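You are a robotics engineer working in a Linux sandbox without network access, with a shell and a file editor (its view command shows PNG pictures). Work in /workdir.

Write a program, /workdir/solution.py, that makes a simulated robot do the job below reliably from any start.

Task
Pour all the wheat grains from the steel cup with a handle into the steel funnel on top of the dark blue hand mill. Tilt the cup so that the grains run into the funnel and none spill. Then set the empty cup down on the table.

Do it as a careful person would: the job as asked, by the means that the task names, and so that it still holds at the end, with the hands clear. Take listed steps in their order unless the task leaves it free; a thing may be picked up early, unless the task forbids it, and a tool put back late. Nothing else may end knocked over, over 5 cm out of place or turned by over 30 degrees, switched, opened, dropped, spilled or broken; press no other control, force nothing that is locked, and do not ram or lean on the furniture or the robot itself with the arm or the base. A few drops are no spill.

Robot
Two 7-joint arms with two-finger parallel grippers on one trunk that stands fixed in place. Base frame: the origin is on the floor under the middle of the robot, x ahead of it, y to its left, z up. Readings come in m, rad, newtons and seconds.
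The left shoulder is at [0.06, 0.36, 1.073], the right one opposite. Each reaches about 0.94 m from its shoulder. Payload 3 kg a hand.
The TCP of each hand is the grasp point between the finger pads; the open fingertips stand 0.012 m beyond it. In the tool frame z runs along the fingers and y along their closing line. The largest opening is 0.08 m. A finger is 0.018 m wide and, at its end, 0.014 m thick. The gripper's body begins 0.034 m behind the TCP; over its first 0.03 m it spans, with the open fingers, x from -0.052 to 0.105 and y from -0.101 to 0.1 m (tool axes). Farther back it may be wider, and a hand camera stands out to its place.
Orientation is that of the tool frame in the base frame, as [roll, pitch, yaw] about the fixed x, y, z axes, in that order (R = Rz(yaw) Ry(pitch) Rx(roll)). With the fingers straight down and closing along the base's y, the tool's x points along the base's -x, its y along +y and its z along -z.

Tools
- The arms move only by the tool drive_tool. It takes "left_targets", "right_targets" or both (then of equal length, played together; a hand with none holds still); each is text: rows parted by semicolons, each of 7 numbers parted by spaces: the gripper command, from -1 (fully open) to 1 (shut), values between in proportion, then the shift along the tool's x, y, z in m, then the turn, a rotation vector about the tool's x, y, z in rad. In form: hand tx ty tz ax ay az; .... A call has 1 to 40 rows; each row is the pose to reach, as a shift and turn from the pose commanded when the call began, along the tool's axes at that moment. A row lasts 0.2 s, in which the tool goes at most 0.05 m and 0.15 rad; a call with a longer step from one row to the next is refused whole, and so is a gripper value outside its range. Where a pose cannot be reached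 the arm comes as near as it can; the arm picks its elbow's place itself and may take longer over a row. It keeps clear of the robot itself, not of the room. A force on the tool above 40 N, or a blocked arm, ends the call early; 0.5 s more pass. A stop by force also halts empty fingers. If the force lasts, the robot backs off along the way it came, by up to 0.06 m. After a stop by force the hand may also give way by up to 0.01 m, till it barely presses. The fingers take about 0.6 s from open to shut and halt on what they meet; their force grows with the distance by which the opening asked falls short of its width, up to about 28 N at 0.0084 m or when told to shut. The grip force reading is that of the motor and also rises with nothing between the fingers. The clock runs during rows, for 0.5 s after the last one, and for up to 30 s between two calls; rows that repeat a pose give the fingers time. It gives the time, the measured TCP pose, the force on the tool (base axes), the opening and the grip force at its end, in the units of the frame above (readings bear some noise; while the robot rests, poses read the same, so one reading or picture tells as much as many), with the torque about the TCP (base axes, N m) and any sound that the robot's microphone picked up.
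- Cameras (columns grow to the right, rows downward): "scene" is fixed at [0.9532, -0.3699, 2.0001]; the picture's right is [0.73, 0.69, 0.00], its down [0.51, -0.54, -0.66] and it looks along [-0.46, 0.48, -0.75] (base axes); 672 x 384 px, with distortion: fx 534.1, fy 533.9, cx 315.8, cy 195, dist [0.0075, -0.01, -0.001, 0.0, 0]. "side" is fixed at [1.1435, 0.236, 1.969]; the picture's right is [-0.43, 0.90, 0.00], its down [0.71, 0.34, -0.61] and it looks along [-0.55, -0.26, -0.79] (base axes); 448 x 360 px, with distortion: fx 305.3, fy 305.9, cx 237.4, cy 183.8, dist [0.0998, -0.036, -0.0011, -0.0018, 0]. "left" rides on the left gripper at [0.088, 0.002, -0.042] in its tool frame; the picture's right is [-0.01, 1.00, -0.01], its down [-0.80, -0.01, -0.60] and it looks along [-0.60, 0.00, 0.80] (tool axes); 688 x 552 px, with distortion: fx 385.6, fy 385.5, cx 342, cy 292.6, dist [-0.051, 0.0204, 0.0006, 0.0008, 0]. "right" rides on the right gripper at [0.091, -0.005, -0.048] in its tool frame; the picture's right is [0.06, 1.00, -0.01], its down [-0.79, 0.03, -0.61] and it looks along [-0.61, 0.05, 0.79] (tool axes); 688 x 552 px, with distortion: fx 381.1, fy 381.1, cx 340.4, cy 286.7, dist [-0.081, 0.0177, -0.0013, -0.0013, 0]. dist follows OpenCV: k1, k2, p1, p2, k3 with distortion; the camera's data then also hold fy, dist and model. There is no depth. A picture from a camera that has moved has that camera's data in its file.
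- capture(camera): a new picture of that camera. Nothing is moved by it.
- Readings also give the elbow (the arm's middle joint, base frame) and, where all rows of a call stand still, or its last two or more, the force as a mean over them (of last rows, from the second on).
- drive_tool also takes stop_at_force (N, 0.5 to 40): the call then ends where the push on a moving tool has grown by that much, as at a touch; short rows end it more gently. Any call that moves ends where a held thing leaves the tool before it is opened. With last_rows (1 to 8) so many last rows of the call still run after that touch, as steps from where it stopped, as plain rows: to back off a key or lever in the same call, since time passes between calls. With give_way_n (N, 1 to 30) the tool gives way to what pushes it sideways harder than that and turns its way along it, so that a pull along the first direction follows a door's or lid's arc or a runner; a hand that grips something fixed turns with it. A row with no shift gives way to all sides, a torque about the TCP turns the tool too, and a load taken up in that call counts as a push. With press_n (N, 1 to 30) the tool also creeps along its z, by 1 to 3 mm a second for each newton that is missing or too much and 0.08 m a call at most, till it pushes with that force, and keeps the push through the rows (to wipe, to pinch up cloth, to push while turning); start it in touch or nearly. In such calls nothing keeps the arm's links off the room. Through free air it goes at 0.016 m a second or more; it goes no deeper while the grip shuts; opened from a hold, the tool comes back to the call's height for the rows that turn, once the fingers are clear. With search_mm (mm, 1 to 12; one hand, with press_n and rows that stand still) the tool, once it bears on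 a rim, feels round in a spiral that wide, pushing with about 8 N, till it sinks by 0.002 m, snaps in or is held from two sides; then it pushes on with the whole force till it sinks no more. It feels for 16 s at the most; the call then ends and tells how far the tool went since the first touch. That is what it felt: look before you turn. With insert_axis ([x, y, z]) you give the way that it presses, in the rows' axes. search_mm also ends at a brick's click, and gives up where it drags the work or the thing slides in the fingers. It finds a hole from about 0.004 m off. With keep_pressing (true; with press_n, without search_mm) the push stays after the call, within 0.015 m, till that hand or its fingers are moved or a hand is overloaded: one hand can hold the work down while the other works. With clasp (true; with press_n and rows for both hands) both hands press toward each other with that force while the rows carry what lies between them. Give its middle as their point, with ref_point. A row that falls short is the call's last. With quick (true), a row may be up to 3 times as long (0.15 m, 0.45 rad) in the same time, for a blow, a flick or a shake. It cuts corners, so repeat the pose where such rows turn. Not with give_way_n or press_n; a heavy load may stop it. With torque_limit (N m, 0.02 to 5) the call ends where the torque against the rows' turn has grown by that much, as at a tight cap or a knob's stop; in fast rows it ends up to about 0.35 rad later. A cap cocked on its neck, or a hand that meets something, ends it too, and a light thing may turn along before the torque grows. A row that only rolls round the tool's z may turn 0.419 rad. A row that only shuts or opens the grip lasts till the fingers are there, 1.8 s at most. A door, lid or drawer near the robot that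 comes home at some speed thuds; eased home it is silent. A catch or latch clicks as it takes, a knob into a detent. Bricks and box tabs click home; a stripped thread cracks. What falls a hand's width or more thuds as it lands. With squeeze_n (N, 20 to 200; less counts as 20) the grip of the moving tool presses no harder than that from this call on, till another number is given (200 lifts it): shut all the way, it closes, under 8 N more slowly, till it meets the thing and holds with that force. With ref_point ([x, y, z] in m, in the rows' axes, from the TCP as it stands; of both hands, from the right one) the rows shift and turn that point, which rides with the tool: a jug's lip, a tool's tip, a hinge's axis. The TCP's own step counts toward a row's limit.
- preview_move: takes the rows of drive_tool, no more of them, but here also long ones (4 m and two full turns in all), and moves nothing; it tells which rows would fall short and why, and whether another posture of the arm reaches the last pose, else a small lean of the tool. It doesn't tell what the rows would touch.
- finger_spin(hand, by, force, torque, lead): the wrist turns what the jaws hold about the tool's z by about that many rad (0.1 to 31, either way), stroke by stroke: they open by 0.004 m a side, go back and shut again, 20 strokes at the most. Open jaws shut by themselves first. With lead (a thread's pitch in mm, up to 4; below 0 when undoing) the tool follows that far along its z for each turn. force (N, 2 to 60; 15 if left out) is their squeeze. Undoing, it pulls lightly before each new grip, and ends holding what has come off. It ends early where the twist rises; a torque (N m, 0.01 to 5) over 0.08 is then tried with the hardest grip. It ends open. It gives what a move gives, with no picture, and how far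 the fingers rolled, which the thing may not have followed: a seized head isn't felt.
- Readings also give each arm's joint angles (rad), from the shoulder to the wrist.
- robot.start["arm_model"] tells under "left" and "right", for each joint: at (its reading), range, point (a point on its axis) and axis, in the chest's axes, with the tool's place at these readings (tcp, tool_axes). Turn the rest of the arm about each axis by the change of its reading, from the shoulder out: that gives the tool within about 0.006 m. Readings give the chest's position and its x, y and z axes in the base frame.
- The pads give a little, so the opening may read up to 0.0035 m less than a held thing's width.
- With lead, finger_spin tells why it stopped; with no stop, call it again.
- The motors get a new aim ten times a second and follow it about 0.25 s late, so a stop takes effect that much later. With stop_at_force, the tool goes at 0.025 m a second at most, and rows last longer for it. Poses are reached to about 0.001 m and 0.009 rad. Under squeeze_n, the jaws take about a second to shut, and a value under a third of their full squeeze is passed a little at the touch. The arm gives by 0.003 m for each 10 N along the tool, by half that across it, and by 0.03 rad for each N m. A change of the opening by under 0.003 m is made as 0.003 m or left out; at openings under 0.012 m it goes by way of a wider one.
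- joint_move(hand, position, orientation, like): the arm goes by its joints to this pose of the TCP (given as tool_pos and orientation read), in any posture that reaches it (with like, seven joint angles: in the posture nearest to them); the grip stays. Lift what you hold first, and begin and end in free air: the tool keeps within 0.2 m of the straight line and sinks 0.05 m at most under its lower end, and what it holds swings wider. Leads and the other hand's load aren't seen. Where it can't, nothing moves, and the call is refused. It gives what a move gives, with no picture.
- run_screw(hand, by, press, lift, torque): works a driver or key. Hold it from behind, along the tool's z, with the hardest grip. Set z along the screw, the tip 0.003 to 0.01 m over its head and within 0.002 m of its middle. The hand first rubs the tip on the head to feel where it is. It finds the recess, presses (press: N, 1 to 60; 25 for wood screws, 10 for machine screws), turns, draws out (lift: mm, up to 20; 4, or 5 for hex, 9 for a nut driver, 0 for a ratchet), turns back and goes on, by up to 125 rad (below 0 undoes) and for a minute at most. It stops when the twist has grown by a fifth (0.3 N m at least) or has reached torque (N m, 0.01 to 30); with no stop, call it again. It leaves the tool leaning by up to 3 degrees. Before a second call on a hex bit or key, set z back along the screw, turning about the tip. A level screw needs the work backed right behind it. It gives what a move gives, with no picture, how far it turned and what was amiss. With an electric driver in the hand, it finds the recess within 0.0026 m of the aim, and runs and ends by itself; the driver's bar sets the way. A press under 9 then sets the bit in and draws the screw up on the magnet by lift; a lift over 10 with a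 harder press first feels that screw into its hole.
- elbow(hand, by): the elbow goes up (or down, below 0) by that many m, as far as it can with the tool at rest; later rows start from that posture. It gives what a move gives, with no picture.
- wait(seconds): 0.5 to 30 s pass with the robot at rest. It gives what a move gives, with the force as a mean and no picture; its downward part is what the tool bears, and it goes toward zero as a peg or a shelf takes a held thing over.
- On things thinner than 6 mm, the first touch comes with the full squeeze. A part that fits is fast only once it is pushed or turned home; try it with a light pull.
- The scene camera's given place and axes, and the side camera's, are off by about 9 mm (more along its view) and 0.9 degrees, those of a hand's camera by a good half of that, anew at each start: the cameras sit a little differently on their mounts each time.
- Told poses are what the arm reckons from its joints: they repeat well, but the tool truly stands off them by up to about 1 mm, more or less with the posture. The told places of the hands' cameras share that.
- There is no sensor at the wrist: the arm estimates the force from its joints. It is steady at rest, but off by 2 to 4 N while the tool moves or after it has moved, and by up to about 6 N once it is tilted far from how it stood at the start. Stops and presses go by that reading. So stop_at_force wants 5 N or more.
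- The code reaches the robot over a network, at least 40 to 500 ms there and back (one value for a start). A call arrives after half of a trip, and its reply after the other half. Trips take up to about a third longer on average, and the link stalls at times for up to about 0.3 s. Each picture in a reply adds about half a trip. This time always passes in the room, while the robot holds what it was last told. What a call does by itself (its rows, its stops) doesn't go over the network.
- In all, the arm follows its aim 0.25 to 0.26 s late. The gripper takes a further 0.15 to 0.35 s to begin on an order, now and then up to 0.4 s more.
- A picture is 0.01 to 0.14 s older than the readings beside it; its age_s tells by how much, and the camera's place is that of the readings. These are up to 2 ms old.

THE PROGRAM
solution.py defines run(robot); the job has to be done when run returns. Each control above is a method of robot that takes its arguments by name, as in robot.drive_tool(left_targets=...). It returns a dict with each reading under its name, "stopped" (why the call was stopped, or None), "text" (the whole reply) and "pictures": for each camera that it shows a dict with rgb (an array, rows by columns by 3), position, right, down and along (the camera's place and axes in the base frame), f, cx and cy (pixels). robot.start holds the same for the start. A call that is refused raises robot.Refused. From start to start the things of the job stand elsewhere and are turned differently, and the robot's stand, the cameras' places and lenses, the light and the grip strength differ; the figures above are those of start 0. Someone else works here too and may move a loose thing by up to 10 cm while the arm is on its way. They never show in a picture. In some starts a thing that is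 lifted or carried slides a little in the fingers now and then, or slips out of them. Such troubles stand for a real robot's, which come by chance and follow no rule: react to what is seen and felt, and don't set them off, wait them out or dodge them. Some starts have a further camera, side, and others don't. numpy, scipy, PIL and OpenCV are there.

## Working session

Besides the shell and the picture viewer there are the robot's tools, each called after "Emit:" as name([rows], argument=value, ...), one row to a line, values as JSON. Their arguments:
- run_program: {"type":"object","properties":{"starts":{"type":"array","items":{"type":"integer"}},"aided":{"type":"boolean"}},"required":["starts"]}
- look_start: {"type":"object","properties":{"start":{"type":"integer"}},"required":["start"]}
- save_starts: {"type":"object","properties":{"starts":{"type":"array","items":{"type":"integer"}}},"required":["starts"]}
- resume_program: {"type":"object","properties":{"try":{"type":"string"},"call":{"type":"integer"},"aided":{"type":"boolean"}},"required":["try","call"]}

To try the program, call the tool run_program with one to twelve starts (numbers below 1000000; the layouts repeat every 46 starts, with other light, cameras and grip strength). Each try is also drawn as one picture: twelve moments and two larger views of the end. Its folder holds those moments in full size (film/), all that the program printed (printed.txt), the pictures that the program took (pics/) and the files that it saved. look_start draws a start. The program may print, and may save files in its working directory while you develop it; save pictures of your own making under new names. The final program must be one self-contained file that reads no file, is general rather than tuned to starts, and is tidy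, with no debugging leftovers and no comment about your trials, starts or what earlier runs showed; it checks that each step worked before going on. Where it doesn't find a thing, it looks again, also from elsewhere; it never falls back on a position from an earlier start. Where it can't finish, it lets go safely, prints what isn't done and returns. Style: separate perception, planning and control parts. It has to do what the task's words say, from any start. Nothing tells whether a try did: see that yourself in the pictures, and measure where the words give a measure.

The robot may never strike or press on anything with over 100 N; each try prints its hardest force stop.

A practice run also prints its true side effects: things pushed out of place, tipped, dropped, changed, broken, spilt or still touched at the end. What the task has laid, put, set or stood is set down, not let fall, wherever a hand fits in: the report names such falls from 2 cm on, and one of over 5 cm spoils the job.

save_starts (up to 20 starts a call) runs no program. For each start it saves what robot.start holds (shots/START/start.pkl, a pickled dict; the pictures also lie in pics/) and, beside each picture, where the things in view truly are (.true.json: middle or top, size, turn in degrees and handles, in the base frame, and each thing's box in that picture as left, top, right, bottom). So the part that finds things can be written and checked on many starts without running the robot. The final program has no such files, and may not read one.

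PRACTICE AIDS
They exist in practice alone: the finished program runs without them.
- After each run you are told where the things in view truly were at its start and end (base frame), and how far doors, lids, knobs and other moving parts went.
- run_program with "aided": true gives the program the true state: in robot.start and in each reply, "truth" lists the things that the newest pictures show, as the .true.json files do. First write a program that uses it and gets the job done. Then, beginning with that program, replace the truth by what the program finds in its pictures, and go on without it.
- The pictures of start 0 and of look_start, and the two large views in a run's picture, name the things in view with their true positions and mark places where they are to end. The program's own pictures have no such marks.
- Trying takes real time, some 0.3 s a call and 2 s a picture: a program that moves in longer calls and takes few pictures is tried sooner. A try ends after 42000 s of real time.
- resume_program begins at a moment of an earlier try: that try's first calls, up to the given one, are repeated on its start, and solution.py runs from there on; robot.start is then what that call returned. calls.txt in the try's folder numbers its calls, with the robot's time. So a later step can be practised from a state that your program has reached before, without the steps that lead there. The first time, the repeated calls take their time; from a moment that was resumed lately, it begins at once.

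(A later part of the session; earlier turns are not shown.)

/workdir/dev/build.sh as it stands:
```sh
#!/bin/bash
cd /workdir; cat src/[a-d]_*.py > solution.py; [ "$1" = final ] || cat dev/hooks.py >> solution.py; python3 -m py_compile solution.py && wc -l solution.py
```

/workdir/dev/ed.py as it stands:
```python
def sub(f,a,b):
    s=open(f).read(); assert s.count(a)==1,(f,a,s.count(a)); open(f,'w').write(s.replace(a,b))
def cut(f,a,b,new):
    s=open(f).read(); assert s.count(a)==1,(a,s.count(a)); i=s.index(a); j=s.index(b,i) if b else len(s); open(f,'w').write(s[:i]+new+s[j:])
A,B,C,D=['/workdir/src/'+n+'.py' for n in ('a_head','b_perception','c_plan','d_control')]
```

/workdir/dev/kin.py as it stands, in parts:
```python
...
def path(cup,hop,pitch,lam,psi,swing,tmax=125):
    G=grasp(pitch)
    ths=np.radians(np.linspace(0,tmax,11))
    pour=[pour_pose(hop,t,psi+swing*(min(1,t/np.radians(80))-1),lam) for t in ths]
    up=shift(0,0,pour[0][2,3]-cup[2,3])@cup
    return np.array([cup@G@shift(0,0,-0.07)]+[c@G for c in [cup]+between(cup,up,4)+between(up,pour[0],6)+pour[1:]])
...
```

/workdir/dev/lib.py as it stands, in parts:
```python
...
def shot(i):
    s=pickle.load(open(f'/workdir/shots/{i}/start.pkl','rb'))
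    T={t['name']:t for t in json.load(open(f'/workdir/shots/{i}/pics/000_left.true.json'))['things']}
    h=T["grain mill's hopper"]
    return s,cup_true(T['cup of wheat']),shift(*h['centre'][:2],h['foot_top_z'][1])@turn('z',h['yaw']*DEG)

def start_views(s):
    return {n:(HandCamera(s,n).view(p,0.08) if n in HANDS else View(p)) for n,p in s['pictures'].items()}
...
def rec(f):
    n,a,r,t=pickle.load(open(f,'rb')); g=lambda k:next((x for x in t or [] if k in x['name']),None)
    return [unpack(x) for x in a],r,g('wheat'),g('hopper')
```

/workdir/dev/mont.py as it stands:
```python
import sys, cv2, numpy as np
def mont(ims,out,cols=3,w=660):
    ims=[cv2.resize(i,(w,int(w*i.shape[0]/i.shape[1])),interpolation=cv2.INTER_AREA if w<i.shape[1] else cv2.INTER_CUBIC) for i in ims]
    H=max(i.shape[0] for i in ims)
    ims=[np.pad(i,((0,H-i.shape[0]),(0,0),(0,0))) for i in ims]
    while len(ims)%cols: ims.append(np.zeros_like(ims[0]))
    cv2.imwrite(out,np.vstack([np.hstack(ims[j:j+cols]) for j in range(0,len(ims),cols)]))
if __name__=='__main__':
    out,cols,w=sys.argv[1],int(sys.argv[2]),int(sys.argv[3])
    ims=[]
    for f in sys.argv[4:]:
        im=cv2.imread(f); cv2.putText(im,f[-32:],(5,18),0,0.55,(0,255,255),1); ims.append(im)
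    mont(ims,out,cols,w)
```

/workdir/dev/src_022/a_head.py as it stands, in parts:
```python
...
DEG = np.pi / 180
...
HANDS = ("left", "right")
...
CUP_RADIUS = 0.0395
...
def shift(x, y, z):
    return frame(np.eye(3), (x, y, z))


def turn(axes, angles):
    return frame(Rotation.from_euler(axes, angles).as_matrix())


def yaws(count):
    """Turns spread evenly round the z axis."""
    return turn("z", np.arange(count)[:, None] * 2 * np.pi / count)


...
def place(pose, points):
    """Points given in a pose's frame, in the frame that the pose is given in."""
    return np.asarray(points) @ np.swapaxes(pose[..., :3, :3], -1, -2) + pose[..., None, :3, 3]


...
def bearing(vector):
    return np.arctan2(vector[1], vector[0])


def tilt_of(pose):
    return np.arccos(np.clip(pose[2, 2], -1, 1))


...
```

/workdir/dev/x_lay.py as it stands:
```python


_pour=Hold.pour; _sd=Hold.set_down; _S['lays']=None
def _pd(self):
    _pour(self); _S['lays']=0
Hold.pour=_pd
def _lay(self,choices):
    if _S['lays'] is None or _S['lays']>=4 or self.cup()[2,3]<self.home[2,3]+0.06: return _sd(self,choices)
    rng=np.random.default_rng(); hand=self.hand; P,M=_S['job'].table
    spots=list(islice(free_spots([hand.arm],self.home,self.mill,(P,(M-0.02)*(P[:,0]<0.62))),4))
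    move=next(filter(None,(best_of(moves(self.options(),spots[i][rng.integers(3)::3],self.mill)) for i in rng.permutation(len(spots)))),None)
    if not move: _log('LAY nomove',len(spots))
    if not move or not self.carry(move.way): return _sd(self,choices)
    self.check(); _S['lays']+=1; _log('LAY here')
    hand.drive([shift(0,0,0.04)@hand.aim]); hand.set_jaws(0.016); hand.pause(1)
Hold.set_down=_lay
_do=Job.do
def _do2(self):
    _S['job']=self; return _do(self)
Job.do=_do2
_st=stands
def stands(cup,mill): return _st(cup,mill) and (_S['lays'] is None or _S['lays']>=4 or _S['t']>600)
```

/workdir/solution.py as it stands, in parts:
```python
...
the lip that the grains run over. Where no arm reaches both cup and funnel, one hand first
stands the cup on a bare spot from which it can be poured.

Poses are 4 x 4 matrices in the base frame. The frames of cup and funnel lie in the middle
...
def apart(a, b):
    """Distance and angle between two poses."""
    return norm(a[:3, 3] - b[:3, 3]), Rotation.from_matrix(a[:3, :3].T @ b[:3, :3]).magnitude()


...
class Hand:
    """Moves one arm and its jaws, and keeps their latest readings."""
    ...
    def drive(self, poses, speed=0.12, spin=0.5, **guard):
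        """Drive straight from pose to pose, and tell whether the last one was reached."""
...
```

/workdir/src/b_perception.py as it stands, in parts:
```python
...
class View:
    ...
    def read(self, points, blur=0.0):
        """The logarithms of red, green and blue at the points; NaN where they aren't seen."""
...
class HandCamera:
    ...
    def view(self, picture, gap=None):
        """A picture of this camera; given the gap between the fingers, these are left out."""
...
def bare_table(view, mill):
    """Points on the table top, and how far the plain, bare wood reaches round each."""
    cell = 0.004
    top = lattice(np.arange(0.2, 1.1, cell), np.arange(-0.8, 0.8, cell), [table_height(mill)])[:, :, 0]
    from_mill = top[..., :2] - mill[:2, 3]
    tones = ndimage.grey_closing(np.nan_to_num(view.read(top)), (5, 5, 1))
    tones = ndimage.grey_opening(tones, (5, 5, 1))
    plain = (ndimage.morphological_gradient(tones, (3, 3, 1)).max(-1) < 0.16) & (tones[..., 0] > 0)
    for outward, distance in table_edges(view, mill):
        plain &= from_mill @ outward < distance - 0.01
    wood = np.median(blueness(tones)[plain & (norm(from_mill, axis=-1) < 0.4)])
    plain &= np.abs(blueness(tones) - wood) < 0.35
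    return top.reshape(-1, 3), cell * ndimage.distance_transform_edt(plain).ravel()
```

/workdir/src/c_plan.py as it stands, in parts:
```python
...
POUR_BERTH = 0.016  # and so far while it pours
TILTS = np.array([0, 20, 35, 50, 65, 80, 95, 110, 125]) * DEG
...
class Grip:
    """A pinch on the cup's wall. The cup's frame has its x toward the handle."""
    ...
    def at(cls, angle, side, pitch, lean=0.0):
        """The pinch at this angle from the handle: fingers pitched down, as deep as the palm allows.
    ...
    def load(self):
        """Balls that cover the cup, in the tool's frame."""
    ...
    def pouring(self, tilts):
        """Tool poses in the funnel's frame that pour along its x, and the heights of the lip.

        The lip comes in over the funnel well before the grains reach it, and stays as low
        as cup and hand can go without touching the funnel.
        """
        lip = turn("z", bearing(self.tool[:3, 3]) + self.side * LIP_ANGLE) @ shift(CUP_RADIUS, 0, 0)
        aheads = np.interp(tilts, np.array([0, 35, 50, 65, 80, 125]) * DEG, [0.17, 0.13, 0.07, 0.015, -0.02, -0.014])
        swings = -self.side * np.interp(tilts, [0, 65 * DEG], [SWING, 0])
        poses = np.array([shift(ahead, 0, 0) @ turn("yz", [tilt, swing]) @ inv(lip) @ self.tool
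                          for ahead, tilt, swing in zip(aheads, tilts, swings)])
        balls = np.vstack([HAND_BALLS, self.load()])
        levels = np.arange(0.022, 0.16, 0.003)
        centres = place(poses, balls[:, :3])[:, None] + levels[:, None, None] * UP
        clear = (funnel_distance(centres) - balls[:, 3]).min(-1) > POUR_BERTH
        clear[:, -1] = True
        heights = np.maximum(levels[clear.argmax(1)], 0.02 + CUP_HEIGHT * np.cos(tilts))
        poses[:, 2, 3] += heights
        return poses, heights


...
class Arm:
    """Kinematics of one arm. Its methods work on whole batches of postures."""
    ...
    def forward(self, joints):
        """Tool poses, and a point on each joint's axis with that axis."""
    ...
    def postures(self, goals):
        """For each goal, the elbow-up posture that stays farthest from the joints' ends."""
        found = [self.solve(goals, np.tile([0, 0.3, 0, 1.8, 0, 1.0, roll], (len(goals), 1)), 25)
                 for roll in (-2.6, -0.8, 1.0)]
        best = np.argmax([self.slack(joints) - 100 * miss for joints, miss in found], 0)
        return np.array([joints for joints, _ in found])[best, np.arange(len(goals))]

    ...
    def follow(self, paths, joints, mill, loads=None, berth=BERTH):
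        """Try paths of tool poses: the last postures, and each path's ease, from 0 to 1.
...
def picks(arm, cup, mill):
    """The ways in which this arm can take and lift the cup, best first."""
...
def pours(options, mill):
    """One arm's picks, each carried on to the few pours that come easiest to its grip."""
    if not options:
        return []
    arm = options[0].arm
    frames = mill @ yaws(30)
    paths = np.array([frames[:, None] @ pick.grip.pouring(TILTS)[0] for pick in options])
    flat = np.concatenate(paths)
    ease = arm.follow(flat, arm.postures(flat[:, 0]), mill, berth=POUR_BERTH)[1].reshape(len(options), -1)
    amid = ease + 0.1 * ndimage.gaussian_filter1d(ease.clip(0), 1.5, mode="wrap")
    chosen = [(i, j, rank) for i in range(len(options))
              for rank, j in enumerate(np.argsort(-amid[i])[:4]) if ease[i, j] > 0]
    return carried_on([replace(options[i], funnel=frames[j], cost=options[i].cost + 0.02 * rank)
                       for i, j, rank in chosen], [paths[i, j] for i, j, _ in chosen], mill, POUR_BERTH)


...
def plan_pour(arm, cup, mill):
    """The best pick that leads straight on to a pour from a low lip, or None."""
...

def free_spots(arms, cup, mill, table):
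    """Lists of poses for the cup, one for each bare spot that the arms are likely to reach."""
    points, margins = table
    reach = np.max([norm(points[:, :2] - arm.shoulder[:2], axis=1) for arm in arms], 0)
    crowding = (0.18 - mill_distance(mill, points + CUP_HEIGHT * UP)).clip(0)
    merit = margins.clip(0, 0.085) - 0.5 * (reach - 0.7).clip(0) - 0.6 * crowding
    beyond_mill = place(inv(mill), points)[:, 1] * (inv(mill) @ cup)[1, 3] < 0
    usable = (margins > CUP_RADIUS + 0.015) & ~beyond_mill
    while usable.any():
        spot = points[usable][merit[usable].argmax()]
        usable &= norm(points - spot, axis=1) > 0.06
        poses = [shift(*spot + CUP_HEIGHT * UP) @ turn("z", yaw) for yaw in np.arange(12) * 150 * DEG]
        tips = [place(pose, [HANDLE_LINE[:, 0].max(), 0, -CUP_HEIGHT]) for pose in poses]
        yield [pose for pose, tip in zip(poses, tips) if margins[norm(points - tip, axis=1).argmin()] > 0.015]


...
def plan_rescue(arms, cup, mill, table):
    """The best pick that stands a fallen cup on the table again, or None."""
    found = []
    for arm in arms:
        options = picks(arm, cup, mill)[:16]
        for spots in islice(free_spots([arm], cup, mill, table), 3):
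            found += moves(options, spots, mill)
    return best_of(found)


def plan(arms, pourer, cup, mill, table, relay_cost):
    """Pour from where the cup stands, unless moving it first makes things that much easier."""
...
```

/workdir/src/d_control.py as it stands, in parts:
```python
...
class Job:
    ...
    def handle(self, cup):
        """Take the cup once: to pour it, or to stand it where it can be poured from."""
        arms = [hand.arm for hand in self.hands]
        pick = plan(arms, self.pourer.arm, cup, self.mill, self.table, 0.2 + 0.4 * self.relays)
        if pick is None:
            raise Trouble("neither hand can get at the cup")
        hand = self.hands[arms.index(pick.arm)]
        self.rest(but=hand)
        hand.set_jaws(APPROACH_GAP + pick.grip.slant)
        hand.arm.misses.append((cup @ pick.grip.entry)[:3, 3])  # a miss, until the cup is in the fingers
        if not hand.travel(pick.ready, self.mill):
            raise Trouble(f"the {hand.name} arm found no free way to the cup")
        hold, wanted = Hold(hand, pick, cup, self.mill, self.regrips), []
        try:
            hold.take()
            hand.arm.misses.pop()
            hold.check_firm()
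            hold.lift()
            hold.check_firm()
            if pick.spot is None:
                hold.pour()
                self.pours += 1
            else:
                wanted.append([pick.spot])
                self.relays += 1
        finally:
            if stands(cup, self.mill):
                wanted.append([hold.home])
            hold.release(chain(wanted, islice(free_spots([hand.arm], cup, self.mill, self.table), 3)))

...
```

```bash
cd /workdir && cat dev/lib.py dev/x_drop2.py dev/t_plan.py; cat > dev/t_drops.py <<'EOF'
import glob,re
for d in sorted(glob.glob('/workdir/runs/01[2-9]_start*')+glob.glob('/workdir/runs/02[0-58]_start*')):
    L=open(d+'/log.txt').read().split('\n')
    for i,l in enumerate(L):
        if 'thud' in l:
            pos=re.search(r'\[.*?\]',l).group(0)
            t=[re.search(r'true (\(.*\))',x).group(1) for x in L[i:i+60] if 'locate_' in x and re.search(r'true (\(.*\))',x)]
            print(d[-13:],pos,t[:1],open(d+'/printed.txt').read().strip().split('\n')[-1][:50]); break
EOF
python3 dev/t_drops.py
```

```text
import sys,json,pickle,glob,time,os
sys.path.insert(0,'/workdir/dev')
from mont import mont
for f in sorted(glob.glob('/workdir/src/[a-d]_*.py')): exec(compile(open(f).read(),f,'exec'))
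def cup_true(t):
    y=np.radians(t['yaw']); c=np.array(t['centre'])
    return shift(c[0]-0.0235*np.cos(y),c[1]-0.0235*np.sin(y),t['foot_top_z'][1])@turn('z',y)
def shot(i):
    s=pickle.load(open(f'/workdir/shots/{i}/start.pkl','rb'))
    T={t['name']:t for t in json.load(open(f'/workdir/shots/{i}/pics/000_left.true.json'))['things']}
    h=T["grain mill's hopper"]
    return s,cup_true(T['cup of wheat']),shift(*h['centre'][:2],h['foot_top_z'][1])@turn('z',h['yaw']*DEG)

def start_views(s):
    return {n:(HandCamera(s,n).view(p,0.08) if n in HANDS else View(p)) for n,p in s['pictures'].items()}
def bgr(v): return np.ascontiguousarray(v.rgb[:,:,::-1].astype(np.uint8))
def dots(im,v,P,col,k=1,r=1):
    for u in v.pixels(np.asarray(P).reshape(-1,3)): cv2.circle(im,(int((u[0]+.5)*k),int((u[1]+.5)*k)),r,col,-1)
def loadpic(png):
    c=json.load(open(png[:-4]+'.json')); c['rgb']=cv2.imread(png)[:,:,::-1].copy(); return c
def unpack(a):
    if isinstance(a,tuple) and isinstance(a[0],str) and a[0]=='view':
        v=View.__new__(View); v.__dict__.update(a[1]); v.rgb=cv2.imdecode(v.rgb,1).astype(np.float32); v.hidden=cv2.imdecode(v.hidden,0); return v
    if isinstance(a,str): return {'CUP':CUP_RIM,'FUNNEL':FUNNEL_RIM}[a]
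    if isinstance(a,list): return [unpack(x) for x in a]
    return a
def rec(f):
    n,a,r,t=pickle.load(open(f,'rb')); g=lambda k:next((x for x in t or [] if k in x['name']),None)
    return [unpack(x) for x in a],r,g('wheat'),g('hopper')


_pour=Hold.pour
def _pd(self):
    _pour(self)
    move=best_of(moves(self.options(),[self.home],self.mill)); k=np.random.default_rng().integers(4,11)
    self.hand.drive(move.way[:k]); self.hand.opening=0.02; self.hand.drive([self.hand.aim]*3); self.hand.pause(1)
Hold.pour=_pd
from lib import *
def d(p): return p and '%s ease %.2f cost %.2f side %2d pitch %d ang %d'%(p.arm.name[0],p.ease,p.cost,p.grip.side,round(np.arcsin(-p.grip.tool[2,2])/DEG),round(-p.grip.side*bearing(p.grip.tool[:3,3])/DEG)%360)+(' drop %.3f'%p.grip.pouring(TILTS[-4:-1])[1].max() if p.spot is None else ' spot %s'%p.spot[:2,3].round(2))
for i in map(int,sys.argv[1:]):
    s,cup,mill=shot(i); arms=[Arm(s,n) for n in HANDS]; table=bare_table(start_views(s)['left'],mill)
    t=time.time(); p=plan(arms,arms[1],cup,mill,table,0.2); t=time.time()-t
    print('%2d %4.1fs'%(i,t),d(p),'=>' if p and p.spot is not None else '',d(plan_pour(arms[1],p.spot,mill)) if p and p.spot is not None else '', '(direct: %s)'%d(plan_pour(arms[1],cup,mill)) if p and p.spot is not None else '',flush=True)
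s/012_start33 [0.556 0.029 1.238] [] Not done: the cup was not found standing on the ta
s/013_start14 [0.425 0.27  1.02 ] [] Not done: the cup was not found standing on the taTraceback (most recent call last):
  File "/workdir/dev/t_drops.py", line 3, in <module>
    L=open(d+'/log.txt').read().split('\n')
      ~~~~^^^^^^^^^^^^^^
FileNotFoundError: [Errno 2] No such file or directory: '/workdir/runs/014_start14/log.txt'
```

```bash
cd /workdir && cat > dev/t_drops.py <<'EOF'
import glob,re,os,pickle,sys
for d in sorted(sum((glob.glob(f'/workdir/runs/{r}_start*') for r in sys.argv[1:]),[])):
    if not os.path.exists(d+'/log.txt'): continue
    L=open(d+'/log.txt').read().split('\n'); skip=0
    for i,l in enumerate(L):
        if 'thud' in l and i>skip:
            skip=i+6; pos=re.search(r'\[.*?\]',l).group(0)
            n=[int(x.split()[2]) for x in L[i:i+60] if 'SEE' in x and 'locate_' in x]
            if not n: continue
            t=pickle.load(open(glob.glob(d+'/rec/%03d_*'%n[0])[0],'rb'))[3] or []
            c=[(x['centre'],x['tilt']) for x in t if 'wheat' in x['name']]
            p=[x[12:30] for x in L[i:] if 'PLAN' in x]
            print(d[-12:],pos,c,p[:1],open(d+'/printed.txt').read().strip().split('\n')[-1][:34])
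EOF
python3 dev/t_drops.py '01[2-9]' '02[0-5]' 028
```

```text
/012_start33 [0.556 0.029 1.238] [([0.446, -0.001, 0.894], 69)] [] Not done: the cup was not found st
/013_start14 [0.425 0.27  1.02 ] [([-0.318, 0.159, 0.018], 85)] [] Not done: the cup was not found st
/019_start46 [0.511 0.112 1.212] [([0.559, 0.269, 0.891], 85)] ['left ease 0.44 cos'] Not done: no place was found to st
/019_start46 [0.469 0.349 1.06 ] [([0.57, 0.266, 0.891], 85)] ['right ease 0.34 co'] Not done: no place was found to st
/019_start49 [ 0.521 -0.025  1.176] [([0.467, 0.215, 0.892], 85)] ['left ease 0.52 cos'] The wheat is in the funnel and the
/019_start51 [0.456 0.289 1.081] [([0.548, 0.391, 0.889], 85)] ['left ease 0.52 cos'] The wheat is in the funnel and the
/019_start52 [ 0.451 -0.056  1.076] [([0.485, -0.1, 0.899], 0)] [] The wheat is in the funnel and the
/019_start54 [0.41  0.217 1.022] [([0.37, 0.258, 0.899], 0)] [] The wheat is in the funnel and the
/019_start55 [0.435 0.1   1.191] [([0.252, -0.315, 0.017], 85)] [] Not done: the cup was not found on
/019_start56 [ 0.426 -0.032  1.202] [([0.481, -0.089, 0.898], 30)] ['right ease 1.00 co'] The wheat is in the funnel and the
/019_start57 [0.494 0.039 1.233] [([0.45, 0.171, 0.886], 85)] ['left ease 0.66 cos'] The wheat is in the funnel and the
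/019_start59 [0.499 0.092 1.162] [([0.728, -0.026, 0.024], 85)] [] Not done: the cup was not found on
/019_start61 [ 0.516 -0.027  1.272] [([0.454, -0.1, 0.886], 85)] ['left ease 0.52 cos'] Not done: the cup was not seen emp
/019_start69 [0.504 0.053 1.197] [([0.429, -0.109, 0.896], 180)] [] Not done: the right arm found no f
022_start120 [0.42  0.041 1.014] [([0.425, -0.077, 0.878], 85)] ['left ease 0.41 cos'] Not done: the cup was not found on
022_start120 [ 0.366 -0.063  0.989] [([0.296, -0.156, 0.033], 180)] [] Not done: the cup was not found on
022_start122 [ 0.485 -0.07   1.152] [([0.467, 0.442, 0.027], 85)] [] Not done: the cup was not found on
022_start125 [ 0.493 -0.036  1.097] [([0.549, -0.154, 0.887], 85)] ['None'] Not done: the cup was not seen sta
/023_start49 [ 0.604 -0.294  1.298] [([0.484, -0.155, 0.032], 85)] [] Not done: the cup was not found on
/023_start54 [0.527 0.111 1.068] [([0.552, 0.086, 0.899], 0)] [] The wheat is in the funnel and the
/023_start57 [ 0.565 -0.214  1.348] [([0.627, -0.022, 0.902], 0)] [] The wheat is in the funnel and the
/025_start54 [0.607 0.016 1.057] [([0.532, -0.043, 0.889], 71)] ['right ease 1.00 co'] The wheat is in the funnel and the
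/025_start56 [ 0.443 -0.125  1.001] [([0.474, -0.183, 0.901], 0)] [] The wheat is in the funnel and the
/025_start64 [ 0.559 -0.161  1.278] [([0.722, 0.02, 0.879], 85)] ['None'] Not done: the cup was not seen sta
/028_start51 [ 0.499 -0.157  1.068] [([0.517, -0.104, 0.904], 0)] ['left ease 1.00 cos'] The wheat is in the funnel and the
/028_start51 [0.574 0.325 1.072] [([0.532, 0.364, 0.904], 0)] ['left ease 1.00 cos'] The wheat is in the funnel and the
/028_start51 [0.443 0.504 1.07 ] [([0.515, 0.402, 0.889], 85)] ['left ease 1.00 cos'] The wheat is in the funnel and the
/028_start51 [0.472 0.421 1.069] [([0.515, 0.322, 0.889], 85)] ['left ease 1.00 cos'] The wheat is in the funnel and the
/028_start52 [0.55  0.39  1.063] [([0.46, 0.311, 0.89], 69)] ['right ease 1.00 co'] Not done: neither hand can get at 
/028_start52 [ 0.438 -0.117  1.065] [([0.399, -0.19, 0.883], 85)] ['left ease 1.00 cos'] Not done: neither hand can get at 
/028_start54 [0.602 0.11  1.062] [([0.515, 0.083, 0.888], 85)] ['right ease 1.00 co'] Not done: neither hand can get at 
/028_start54 [0.439 0.271 1.061] [([0.377, 0.28, 0.883], 85)] ['right ease 1.00 co'] Not done: neither hand can get at 
/028_start54 [0.53  0.128 1.064] [([0.668, 0.113, 0.883], 85)] ['None'] Not done: neither hand can get at 
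/028_start56 [ 0.531 -0.244  1.286] [([0.522, -0.215, 0.885], 85)] ['None'] Not done: neither hand can get at 
/028_start57 [ 0.617 -0.006  1.067] [([0.603, -0.057, 0.902], 0)] ['right ease 1.00 co'] The wheat is in the funnel and the
/028_start57 [0.373 0.251 1.063] [([0.483, 0.309, 0.886], 85)] ['left ease 1.00 cos'] The wheat is in the funnel and the
/028_start57 [0.584 0.032 1.064] [([0.616, 0.002, 0.902], 0)] ['right ease 1.00 co'] The wheat is in the funnel and the
/028_start57 [0.445 0.237 1.067] [([0.464, 0.183, 0.902], 0)] [] The wheat is in the funnel and the
/028_start64 [0.549 0.421 1.057] [([0.659, 0.36, 0.879], 85)] ['left ease 1.00 cos'] The wheat is in the funnel and the
/028_start64 [ 0.423 -0.061  1.054] [([0.461, -0.044, 0.894], 0)] ['left ease 1.00 cos'] The wheat is in the funnel and the
/028_start64 [0.483 0.347 1.057] [([0.576, 0.436, 0.879], 85)] ['left ease 1.00 cos'] The wheat is in the funnel and the
/028_start64 [0.628 0.244 1.056] [([0.565, 0.364, 0.879], 85)] ['left ease 1.00 cos'] The wheat is in the funnel and the
```

```bash
cd /workdir && cp -r src dev/src_028 && cat > /tmp/e.py <<'EOF'
import sys; sys.path.insert(0,'/workdir/dev')
from ed import *
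sub(B,'''    """Points on the table top, and how far the plain, bare wood reaches round each."""''','''    """Points of the table on the camera's side of the mill, and how far bare wood reaches round each."""''')
sub(B,'''    return top.reshape(-1, 3), cell * ndimage.distance_transform_edt(plain).ravel()
''','''    this_side = (from_mill @ mill[:2, 1]) * ((view.eye - mill[:3, 3]) @ mill[:3, 1]) > 0
    return top.reshape(-1, 3), (cell * ndimage.distance_transform_edt(plain) * this_side).ravel()
''')
sub(C,'''    beyond_mill = place(inv(mill), points)[:, 1] * (inv(mill) @ cup)[1, 3] < 0
    usable = (margins > CUP_RADIUS + 0.015) & ~beyond_mill
''','''    usable = margins > CUP_RADIUS + 0.015
''')
sub(C,'def free_spots(arms, cup, mill, table)','def free_spots(arms, mill, table)')
sub(C,'free_spots(arms, cup, mill, table)','free_spots(arms, mill, table)')
sub(C,'free_spots([arm], cup, mill, table)','free_spots([arm], mill, table)')
sub(D,'free_spots([hand.arm], cup, self.mill, self.table)','free_spots([hand.arm], self.mill, self.table)')
EOF
python3 /tmp/e.py; sed -i 's/free_spots(\[hand.arm\],self.home,/free_spots([hand.arm],/' dev/x_lay.py
cat > dev/t_side.py <<'EOF'
from lib import *
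import lib,inspect
src=open('/workdir/src/c_plan.py').read().replace('shift(ahead, 0, 0) @ turn("yz", [tilt, swing])','turn("z", KK*swing*(ahead>0.02)) @ shift(ahead, 0, 0) @ turn("yz", [tilt, swing])')
exec(src,lib.__dict__)
for i in map(int,sys.argv[1:]):
    s,cup,mill=shot(i); arms=[lib.Arm(s,n) for n in HANDS]; table=bare_table(start_views(s)['left'],mill)
    lib.KK=0; p=lib.plan(arms,arms[1],cup,mill,table,0.2); c=cup if p.spot is None else p.spot
    line='%2d mill %s cup %s'%(i,mill[:2,3].round(2),c[:2,3].round(2))
    for lib.KK in (0,-0.55,0.55):
        p=lib.plan_pour(arms[1],c,mill)
        line+=' | '+('None' if not p else 's%+d e%.2f c%.2f dir %d at %s'%(p.grip.side,p.ease,p.cost,bearing((inv(mill)@p.funnel)[:3,0])/DEG%360,(inv(mill)@p.way[-1]@inv(p.grip.tool))[:2,3].round(2)))
    print(line,flush=True)
EOF
ls shots; dev/py t_side.py 0 1 2 3 4 5 6 8 10 12 2>&1 || dev/py dev/t_side.py 0 1 2 3 4 5 6 8 10 12
```

```text
0
1
10
11
12
13
14
15
16
17
18
19
2
20
21
22
23
24
25
26
27
28
29
3
30
31
32
33
4
5
6
7
8
9
python3.13: can't open file '/workdir/t_side.py': [Errno 2] No such file or directory
 0 mill [ 0.75 -0.16] cup [0.47 0.32] | s-1 e1.00 c0.09 dir 227 at [-0.14 -0.1 ] | s-1 e1.00 c0.09 dir 240 at [-0.17  0.01] | s-1 e1.00 c0.09 dir 144 at [-0.17 -0.  ]
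 1 mill [ 0.71 -0.18] cup [0.46 0.01] | s-1 e1.00 c0.07 dir 240 at [-0.12 -0.13] | s-1 e1.00 c0.08 dir 251 at [-0.17 -0.03] | s-1 e1.00 c0.09 dir 144 at [-0.17 -0.  ]
 2 mill [ 0.67 -0.15] cup [0.62 0.18] | s-1 e1.00 c0.09 dir 240 at [-0.12 -0.13] | s-1 e1.00 c0.08 dir 252 at [-0.17 -0.03] | s-1 e1.00 c0.08 dir 131 at [-0.17  0.04]
 3 mill [ 0.75 -0.34] cup [0.46 0.16] | s-1 e1.00 c0.15 dir 216 at [-0.16 -0.07] | s-1 e1.00 c0.12 dir 227 at [-0.17  0.04] | s-1 e1.00 c0.12 dir 119 at [-0.16  0.07]
 4 mill [ 0.61 -0.26] cup [ 0.43 -0.07] | s+1 e1.00 c0.11 dir 276 at [ 0.06 -0.16] | s-1 e1.00 c0.19 dir 300 at [-0.09 -0.15] | s+1 e1.00 c0.11 dir 324 at [ 0.05 -0.17]
 5 mill [ 0.74 -0.13] cup [ 0.46 -0.08] | s-1 e0.94 c0.18 dir 227 at [-0.14 -0.1 ] | s-1 e0.95 c0.16 dir 240 at [-0.17  0.01] | s-1 e0.95 c0.16 dir 144 at [-0.17 -0.  ]
 6 mill [ 0.72 -0.14] cup [ 0.44 -0.03] | s-1 e1.00 c0.08 dir 227 at [-0.14 -0.1 ] | s-1 e1.00 c0.07 dir 240 at [-0.17  0.01] | s-1 e1.00 c0.07 dir 144 at [-0.17 -0.  ]
 8 mill [ 0.67 -0.21] cup [0.67 0.23] | s-1 e1.00 c0.46 dir 156 at [-0.14  0.11] | s-1 e1.00 c0.46 dir 263 at [-0.16 -0.06] | s-1 e1.00 c0.45 dir 144 at [-0.17 -0.  ]
10 mill [ 0.69 -0.18] cup [0.49 0.28] | s-1 e1.00 c0.14 dir 168 at [-0.16  0.07] | s-1 e1.00 c0.14 dir 251 at [-0.17 -0.03] | s-1 e1.00 c0.14 dir 144 at [-0.17 -0.  ]
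12 mill [ 0.65 -0.21] cup [0.45 0.22] | s-1 e1.00 c0.12 dir 156 at [-0.14  0.11] | s-1 e1.00 c0.14 dir 263 at [-0.16 -0.06] | s-1 e1.00 c0.11 dir 131 at [-0.17  0.04]
```

```bash
cd /workdir && cat > /tmp/e.py <<'EOF'
import sys; sys.path.insert(0,'/workdir/dev')
from ed import *
sub(C,'''    """One arm's picks, each carried on to the few pours that come easiest to its grip."""''','''    """One arm's picks, each carried on to the few pours that lie nearest and come easiest to its grip."""''')
sub(C,'''    amid = ease + 0.1 * ndimage.gaussian_filter1d(ease.clip(0), 1.5, mode="wrap")
''','''    lifted = arm.forward(np.array([pick.lifted for pick in options]))[0]
    distance = norm(paths[:, :, 0, :2, 3] - lifted[:, None, :2, 3], axis=-1)
    merit = ease + 0.1 * ndimage.gaussian_filter1d(ease.clip(0), 1.5, mode="wrap") - KK * distance
''')
sub(C,'np.argsort(-amid[i])','np.argsort(-merit[i])')
EOF
python3 /tmp/e.py; sed -i 's/^src=.*$//; s/^exec.*$//; s/(0,-0.55,0.55)/(0,0.5,1.5)/' dev/t_side.py; dev/py dev/t_side.py 0 1 2 3 4 5 6 7 8 9 10 11 12 13 14 15 16 17
```

```text
 0 mill [ 0.75 -0.16] cup [0.47 0.32] | s-1 e1.00 c0.09 dir 227 at [-0.14 -0.1 ] | s-1 e1.00 c0.09 dir 227 at [-0.14 -0.1 ] | s-1 e1.00 c0.09 dir 227 at [-0.14 -0.1 ]
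 1 mill [ 0.71 -0.18] cup [0.46 0.01] | s-1 e1.00 c0.07 dir 240 at [-0.12 -0.13] | s-1 e1.00 c0.09 dir 240 at [-0.12 -0.13] | s-1 e1.00 c0.09 dir 240 at [-0.12 -0.13]
 2 mill [ 0.67 -0.15] cup [0.62 0.18] | s-1 e1.00 c0.09 dir 240 at [-0.12 -0.13] | s-1 e1.00 c0.09 dir 156 at [-0.14  0.11] | s-1 e1.00 c0.09 dir 156 at [-0.14  0.11]
 3 mill [ 0.75 -0.34] cup [0.46 0.16] | s-1 e1.00 c0.15 dir 216 at [-0.16 -0.07] | s-1 e1.00 c0.15 dir 216 at [-0.16 -0.07] | s-1 e1.00 c0.15 dir 216 at [-0.16 -0.07]
 4 mill [ 0.61 -0.26] cup [ 0.43 -0.07] | s+1 e1.00 c0.11 dir 276 at [ 0.06 -0.16] | s+1 e1.00 c0.11 dir 263 at [ 0.02 -0.17] | s+1 e1.00 c0.11 dir 263 at [ 0.02 -0.17]
 5 mill [ 0.74 -0.13] cup [ 0.46 -0.08] | s-1 e0.94 c0.18 dir 227 at [-0.14 -0.1 ] | s-1 e0.94 c0.18 dir 227 at [-0.14 -0.1 ] | s-1 e0.94 c0.18 dir 227 at [-0.14 -0.1 ]
 6 mill [ 0.72 -0.14] cup [ 0.44 -0.03] | s-1 e1.00 c0.08 dir 227 at [-0.14 -0.1 ] | s-1 e1.00 c0.08 dir 227 at [-0.14 -0.1 ] | s-1 e1.00 c0.08 dir 227 at [-0.14 -0.1 ]
 7 mill [ 0.72 -0.26] cup [ 0.64 -0.05] | s-1 e1.00 c0.07 dir 227 at [-0.14 -0.1 ] | s-1 e1.00 c0.07 dir 227 at [-0.14 -0.1 ] | s-1 e1.00 c0.09 dir 227 at [-0.14 -0.1 ]
 8 mill [ 0.67 -0.21] cup [0.67 0.23] | s-1 e1.00 c0.46 dir 156 at [-0.14  0.11] | s-1 e1.00 c0.46 dir 156 at [-0.14  0.11] | s-1 e1.00 c0.46 dir 156 at [-0.14  0.11]
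 9 mill [ 0.67 -0.1 ] cup [0.38 0.26] | s-1 e1.00 c0.09 dir 240 at [-0.12 -0.13] | s-1 e1.00 c0.11 dir 240 at [-0.12 -0.13] | s-1 e0.97 c0.08 dir 156 at [-0.14  0.11]
10 mill [ 0.69 -0.18] cup [0.49 0.28] | s-1 e1.00 c0.14 dir 168 at [-0.16  0.07] | s-1 e1.00 c0.12 dir 168 at [-0.16  0.07] | s-1 e1.00 c0.12 dir 168 at [-0.16  0.07]
11 mill [ 0.66 -0.25] cup [0.39 0.17] | s-1 e1.00 c0.07 dir 144 at [-0.11  0.13] | s-1 e1.00 c0.07 dir 144 at [-0.11  0.13] | s-1 e1.00 c0.07 dir 144 at [-0.11  0.13]
12 mill [ 0.65 -0.21] cup [0.45 0.22] | s-1 e1.00 c0.12 dir 156 at [-0.14  0.11] | s-1 e1.00 c0.10 dir 156 at [-0.14  0.11] | s-1 e1.00 c0.10 dir 156 at [-0.14  0.11]
13 mill [ 0.73 -0.21] cup [0.46 0.19] | s-1 e1.00 c0.09 dir 156 at [-0.14  0.11] | s-1 e1.00 c0.07 dir 156 at [-0.14  0.11] | s-1 e1.00 c0.07 dir 156 at [-0.14  0.11]
14 mill [ 0.67 -0.18] cup [0.42 0.24] | s-1 e1.00 c0.12 dir 156 at [-0.14  0.11] | s-1 e1.00 c0.10 dir 156 at [-0.14  0.11] | s-1 e1.00 c0.10 dir 156 at [-0.14  0.11]
15 mill [ 0.7  -0.09] cup [0.4  0.29] | s-1 e1.00 c0.09 dir 240 at [-0.12 -0.13] | s-1 e1.00 c0.09 dir 240 at [-0.12 -0.13] | s-1 e1.00 c0.11 dir 240 at [-0.12 -0.13]
16 mill [ 0.64 -0.24] cup [0.44 0.27] | s-1 e1.00 c0.10 dir 144 at [-0.11  0.13] | s-1 e1.00 c0.10 dir 144 at [-0.11  0.13] | s-1 e1.00 c0.10 dir 144 at [-0.11  0.13]
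17 mill [ 0.64 -0.26] cup [0.44 0.21] | s-1 e1.00 c0.12 dir 144 at [-0.11  0.13] | s-1 e1.00 c0.10 dir 144 at [-0.11  0.13] | s-1 e1.00 c0.10 dir 144 at [-0.11  0.13]
```

```bash
cd /workdir && cat > dev/t_side2.py <<'EOF'
from lib import *
print('        ',' '.join('%3d'%(j*12) for j in range(9,25)))
for i in map(int,sys.argv[1:]):
    s,cup,mill=shot(i); arm=Arm(s,'right')
    for side,pitch in ((-1,80),(-1,62),(1,80)):
        flat=(mill@yaws(30))[:,None]@Grip.at(-side*126*DEG,side,pitch*DEG).pouring(TILTS)[0]
        e=arm.follow(flat,arm.postures(flat[:,0]),mill,berth=POUR_BERTH)[1]
        print('%2d %+d %d'%(i,side,pitch),' '.join('%3d'%(x*100) if x>0 else '  .' for x in e[9:25]))
EOF
dev/py dev/t_side2.py 0 1 3 5 6 7 15
```

```text
         108 120 132 144 156 168 180 192 204 216 228 240 252 264 276 288
 0 -1 80   .   .   .   .   .  72   4   .   .  55 100  31   .   .   .   .
 0 -1 62   .   .   .   .   .  11 100  37   .   . 100  93   9   .   .   .
 0 +1 80   .   .   .   .   .   .   .   .   1  69   .   .   .   .   .   .
 1 -1 80   .   .   .   .   . 100  47   .   .   2  68 100  69   .   .   .
 1 -1 62   .   .   .   .   . 100 100  80   .   .  48 100  84  12   .   .
 1 +1 80   .   .   .   .   .   .   .   .   .  21  85  89   .   .   .   .
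 3 -1 80   .   .   .  50  58   .   .   .  66 100  75   .   .   .   .   .
 3 -1 62   .   .   .   . 100  94  13   .  44 100  87   7   .   .   .   .
 3 +1 80   .   .   .   .   .   .   .  18  83   .   .   .   .   .   .   .
 5 -1 80   .   .   .   .   .  51  31   .   .  28  92  92   .   .   .   .
 5 -1 62   .   .   .   .   .   . 100  66   .   .  82 100  41   .   .   .
 5 +1 80   .   .   .   .   .   .   .   .   .  45  43   .   .   .   .   .
 6 -1 80   .   .   .   .  26  71   6   .   .  48 100  92  17   .   .   .
 6 -1 62   .   .   .   .   . 100 100  34   .  10 100 100  22   .   .   .
 6 +1 80   .   .   .   .   .   .   .   .   .  64  70   .   .   .   .   .
 7 -1 80   .   .   .   .  89  74  10   .   .  47 100  98  28   .   .   .
 7 -1 62   .   .   .   .  60 100 100  39   .  10 100 100  47   .   .   .
 7 +1 80   .   .   .   .   .   .   .   .   .  66 100   .   .   .   .   .
15 -1 80   .   .   .   .   .  80  44   .   .  11  77 100  59   .   .   .
15 -1 62   .   .   .   .   .  38 100  78   .   .  60 100  62   .   .   .
15 +1 80   .   .   .   .   .   .   .   .   .  30  91   .   .   .   .   .
```

```bash
cd /workdir && cat > /tmp/e.py <<'EOF'
import sys; sys.path.insert(0,'/workdir/dev')
from ed import *
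sub(C,'that lie nearest and come easiest','that come easiest')
cut(C,'''    lifted = arm.forward(np.array([pick.lifted''','''    chosen = [(i, j''','''    amid = ease + 0.1 * ndimage.gaussian_filter1d(ease.clip(0), 1.5, mode="wrap")
''')
sub(C,'np.argsort(-merit[i])','np.argsort(-amid[i])')
EOF
python3 /tmp/e.py; cat > dev/t_resc3.py <<'EOF'
from lib import *
for r in sys.argv[1:]:
    d=f'runs/{r}'; s,_,_=shot(int(r.split('start')[1])%46); arms=[Arm(s,n) for n in HANDS]
    a=rec(sorted(glob.glob(d+'/rec/*bare*'))[-1])[0]; mill=a[1]; table=bare_table(*a)
    cup=[c for c in (rec(f)[1] for f in sorted(glob.glob(d+'/rec/*fallen*'))[-2:]) if c is not None][-1]
    t=time.time(); p=plan_rescue(arms,cup,mill,table)
    print(r,'in mill frame',(inv(mill)@cup)[:2,3].round(3),'mouth toward %d'%(bearing(cup[:3,2])/DEG),[len(picks(a,cup,mill)) for a in arms],p and (p.arm.name,round(p.ease,2),round(p.cost,2),p.spot[:3,3].round(2),round(tilt_of(p.spot)/DEG)),'%.1fs'%(time.time()-t))
EOF
dev/py dev/t_resc3.py 022_start120 022_start125 025_start64 028_start54 028_start56 019_start61
```

```text
Traceback (most recent call last):
  File "/workdir/dev/t_resc3.py", line 5, in <module>
    cup=[c for c in (rec(f)[1] for f in sorted(glob.glob(d+'/rec/*fallen*'))[-2:]) if c is not None][-1]
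        ~~~~~~~~~~~~~~~~~~~~~~~~~~~~~~~~~~~~~~~~~~~~~~~~~~~~~~~~~~~~~~~~~~~~~~~~~~~~~~~~~~~~~~~~~~~~^^^^
IndexError: list index out of range
```

```bash
cd /workdir && sed -i "s/\[-2:\]) if c is not None\]\[-1\]/) if c is not None][-1 if r[:3]=='028' else 0]/" dev/t_resc3.py && dev/py dev/t_resc3.py 022_start120 022_start125 025_start64 028_start54 028_start56 019_start61
```

```text
022_start120 in mill frame [-0.352  0.016] mouth toward -134 [15, 15] ('left', np.float64(1.0), np.float64(0.04), array([0.5 , 0.42, 0.93]), 0) 4.8s
022_start125 in mill frame [-0.166 -0.09 ] mouth toward -55 [0, 8] ('right', np.float64(0.41), np.float64(0.26), array([0.66, 0.2 , 0.94]), 0) 1.2s
025_start64 in mill frame [0.055 0.188] mouth toward -1 [0, 0] None 0.4s
028_start54 in mill frame [0.059 0.328] mouth toward -26 [0, 0] None 0.4s
028_start56 in mill frame [-0.148 -0.008] mouth toward 93 [0, 0] None 0.5s
019_start61 in mill frame [-0.289  0.   ] mouth toward -149 [16, 18] ('left', np.float64(1.0), np.float64(0.05), array([0.46, 0.43, 0.94]), 0) 5.2s
```

```bash
cd /workdir && grep -rhi "short\|reach" runs/0*/log.txt runs/00*/printed.txt 2>/dev/null | grep -v CANTREACH | sed 's/.*{/{/' | cut -c1-330 | sort | uniq -c | sort -rn | head -8; grep -c CANTREACH runs/02[3-8]*/log.txt | grep -v ":0"; python3 -m pyflakes --version; python3 -m flake8 --version; python3 -m ruff --version
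```

```text
      6 {'name': 'burr screw', 'centre': [0.783, -0.145, 1.064], 'handles': [[0.786, -0.145, 1.064]], 'moves': 'turns', 'axis': [-1.0, -0.02, 0.0], 'pivot': [0.73, -0.146, 1.064], 'now': 0.0, 'shut_open': [0.0, 90.0]}]}
      1 {'right hand out of reach, approached as far as the arm can': 'row 6 (row 6: the arm is stretched; short by 0.002 m and 0.105 rad)', 'hardest press of base, trunk or arm so far': '35 N', 'stops so far': 1}
      1 {'right hand out of reach, approached as far as the arm can': 'row 5 (row 5: the arm is stretched; short by 0.01 m and 0.0 rad)'}
      1 {'right hand out of reach, approached as far as the arm can': 'row 5 (row 5: the arm is stretched; short by 0.009 m and 0.0 rad)', 'hardest press of base, trunk or arm so far': '35 N', 'stops so far': 1}
      1 {'right hand out of reach, approached as far as the arm can': 'row 25 (row 25: the arm is stretched; short by 0.005 m and 0.0 rad)'}
      1 {'right hand out of reach, approached as far as the arm can': 'row 1 (row 1: the arm is stretched; short by 0.022 m and 0.0 rad)', 'hardest press of base, trunk or arm so far': '35 N', 'stops so far': 1}
      1 {'right hand out of reach, approached as far as the arm can': 'row 1 (row 1: the arm is stretched; short by 0.011 m and 0.017 rad)'}
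      1 {'name': 'yellow bowl', 'centre': [0.878, 0.049, 0.89], 'size': [0.16, 0.152, 0.071], 'yaw': -50.0, 'tilt': 0, 'foot_top_z': [0.854, 0.925]}]}
python3.13: No module named pyflakes
python3.13: No module named flake8
python3.13: No module named ruff
```

```bash
cd /workdir && dev/build.sh final && cp solution.py dev/final_candidate.py && cat >> solution.py <<'EOF'


def run(robot):
    np.set_printoptions(precision=4, suppress=True)
    h = Hand(robot, "left")
    goal = shift(0.55, 0.2, 0.3) @ h.aim
    print(h.drive([goal]), h.pose[:3, 3], goal[:3, 3], h.stopped)
    g2 = shift(-0.2, 0, -0.15) @ h.aim
    print(h.drive([g2]), h.pose[:3, 3], g2[:3, 3], apart(h.pose, g2), h.stopped)
EOF
```

```text
1248 solution.py
```

Emit:
run_program(starts=[0], aided=true)

```text
start 0: the program ran to its end; ended at 5 s after 2 calls; force stops 0; side effects: none; picture: runs/029_start0/film.png
truly, at the start (base frame, m): cup of wheat middle [0.795, 0.213, 0.907], turned -48.0 degrees; grain mill's hopper middle [0.749, -0.159, 1.182], turned 3.0 degrees
truly, at the end (base frame, m): cup of wheat middle [0.795, 0.213, 0.907], turned -48.0 degrees; grain mill's hopper middle [0.749, -0.159, 1.182], turned 3.0 degrees
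False [0.391  0.1988 1.528 ] [0.8439 0.3627 1.7758] None
True [0.1913 0.1983 1.3773] [0.191  0.1988 1.378 ] (np.float64(0.0009110433579145397), 0.0020000000000000005) None
```

```bash
cd /workdir && cat > /tmp/e.py <<'EOF'
import sys; sys.path.insert(0,'/workdir/dev')
from ed import *
sub(A,'''stands the cup on a bare spot from which it can be poured.
''','''stands the cup on a bare spot from which it can be poured. The hand's camera follows how the
cup sits in the fingers: one that slides is gripped anew, one that falls is stood up again.
''')
EOF
python3 /tmp/e.py; dev/build.sh final; cat > dev/unused.py <<'EOF'
import ast,re,collections
s=open('/workdir/solution.py').read(); t=ast.parse(s)
c=collections.Counter(n.id if isinstance(n,ast.Name) else n.attr for n in ast.walk(t) if isinstance(n,(ast.Name,ast.Attribute)) and isinstance(n.ctx,ast.Load))
for n in ast.walk(t):
    names=[]
    if isinstance(n,(ast.FunctionDef,ast.ClassDef)): names=[n.name]
    elif isinstance(n,ast.alias): names=[n.asname or n.name]
    elif isinstance(n,ast.Name) and isinstance(n.ctx,ast.Store): names=[n.id]
    elif isinstance(n,ast.Attribute) and isinstance(n.ctx,ast.Store): names=[n.attr]
    for x in names:
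        if not c[x] and not x.startswith('_'): print('unused',x,n.lineno)
    if isinstance(n,ast.FunctionDef):
        used={m.id for m in ast.walk(n) if isinstance(m,ast.Name) and isinstance(m.ctx,ast.Load)}
        for a in [a.arg for a in n.args.args]+[m.id for m in ast.walk(n) if isinstance(m,ast.Name) and isinstance(m.ctx,ast.Store)]:
            if a not in used and a!='_': print('unused local',n.name,a)
print('longest line',max(map(len,s.split('\n'))))
EOF
python3 dev/unused.py; dev/build.sh
```

```text
1249 solution.py
unused run 1239
longest line 118
1311 solution.py
```

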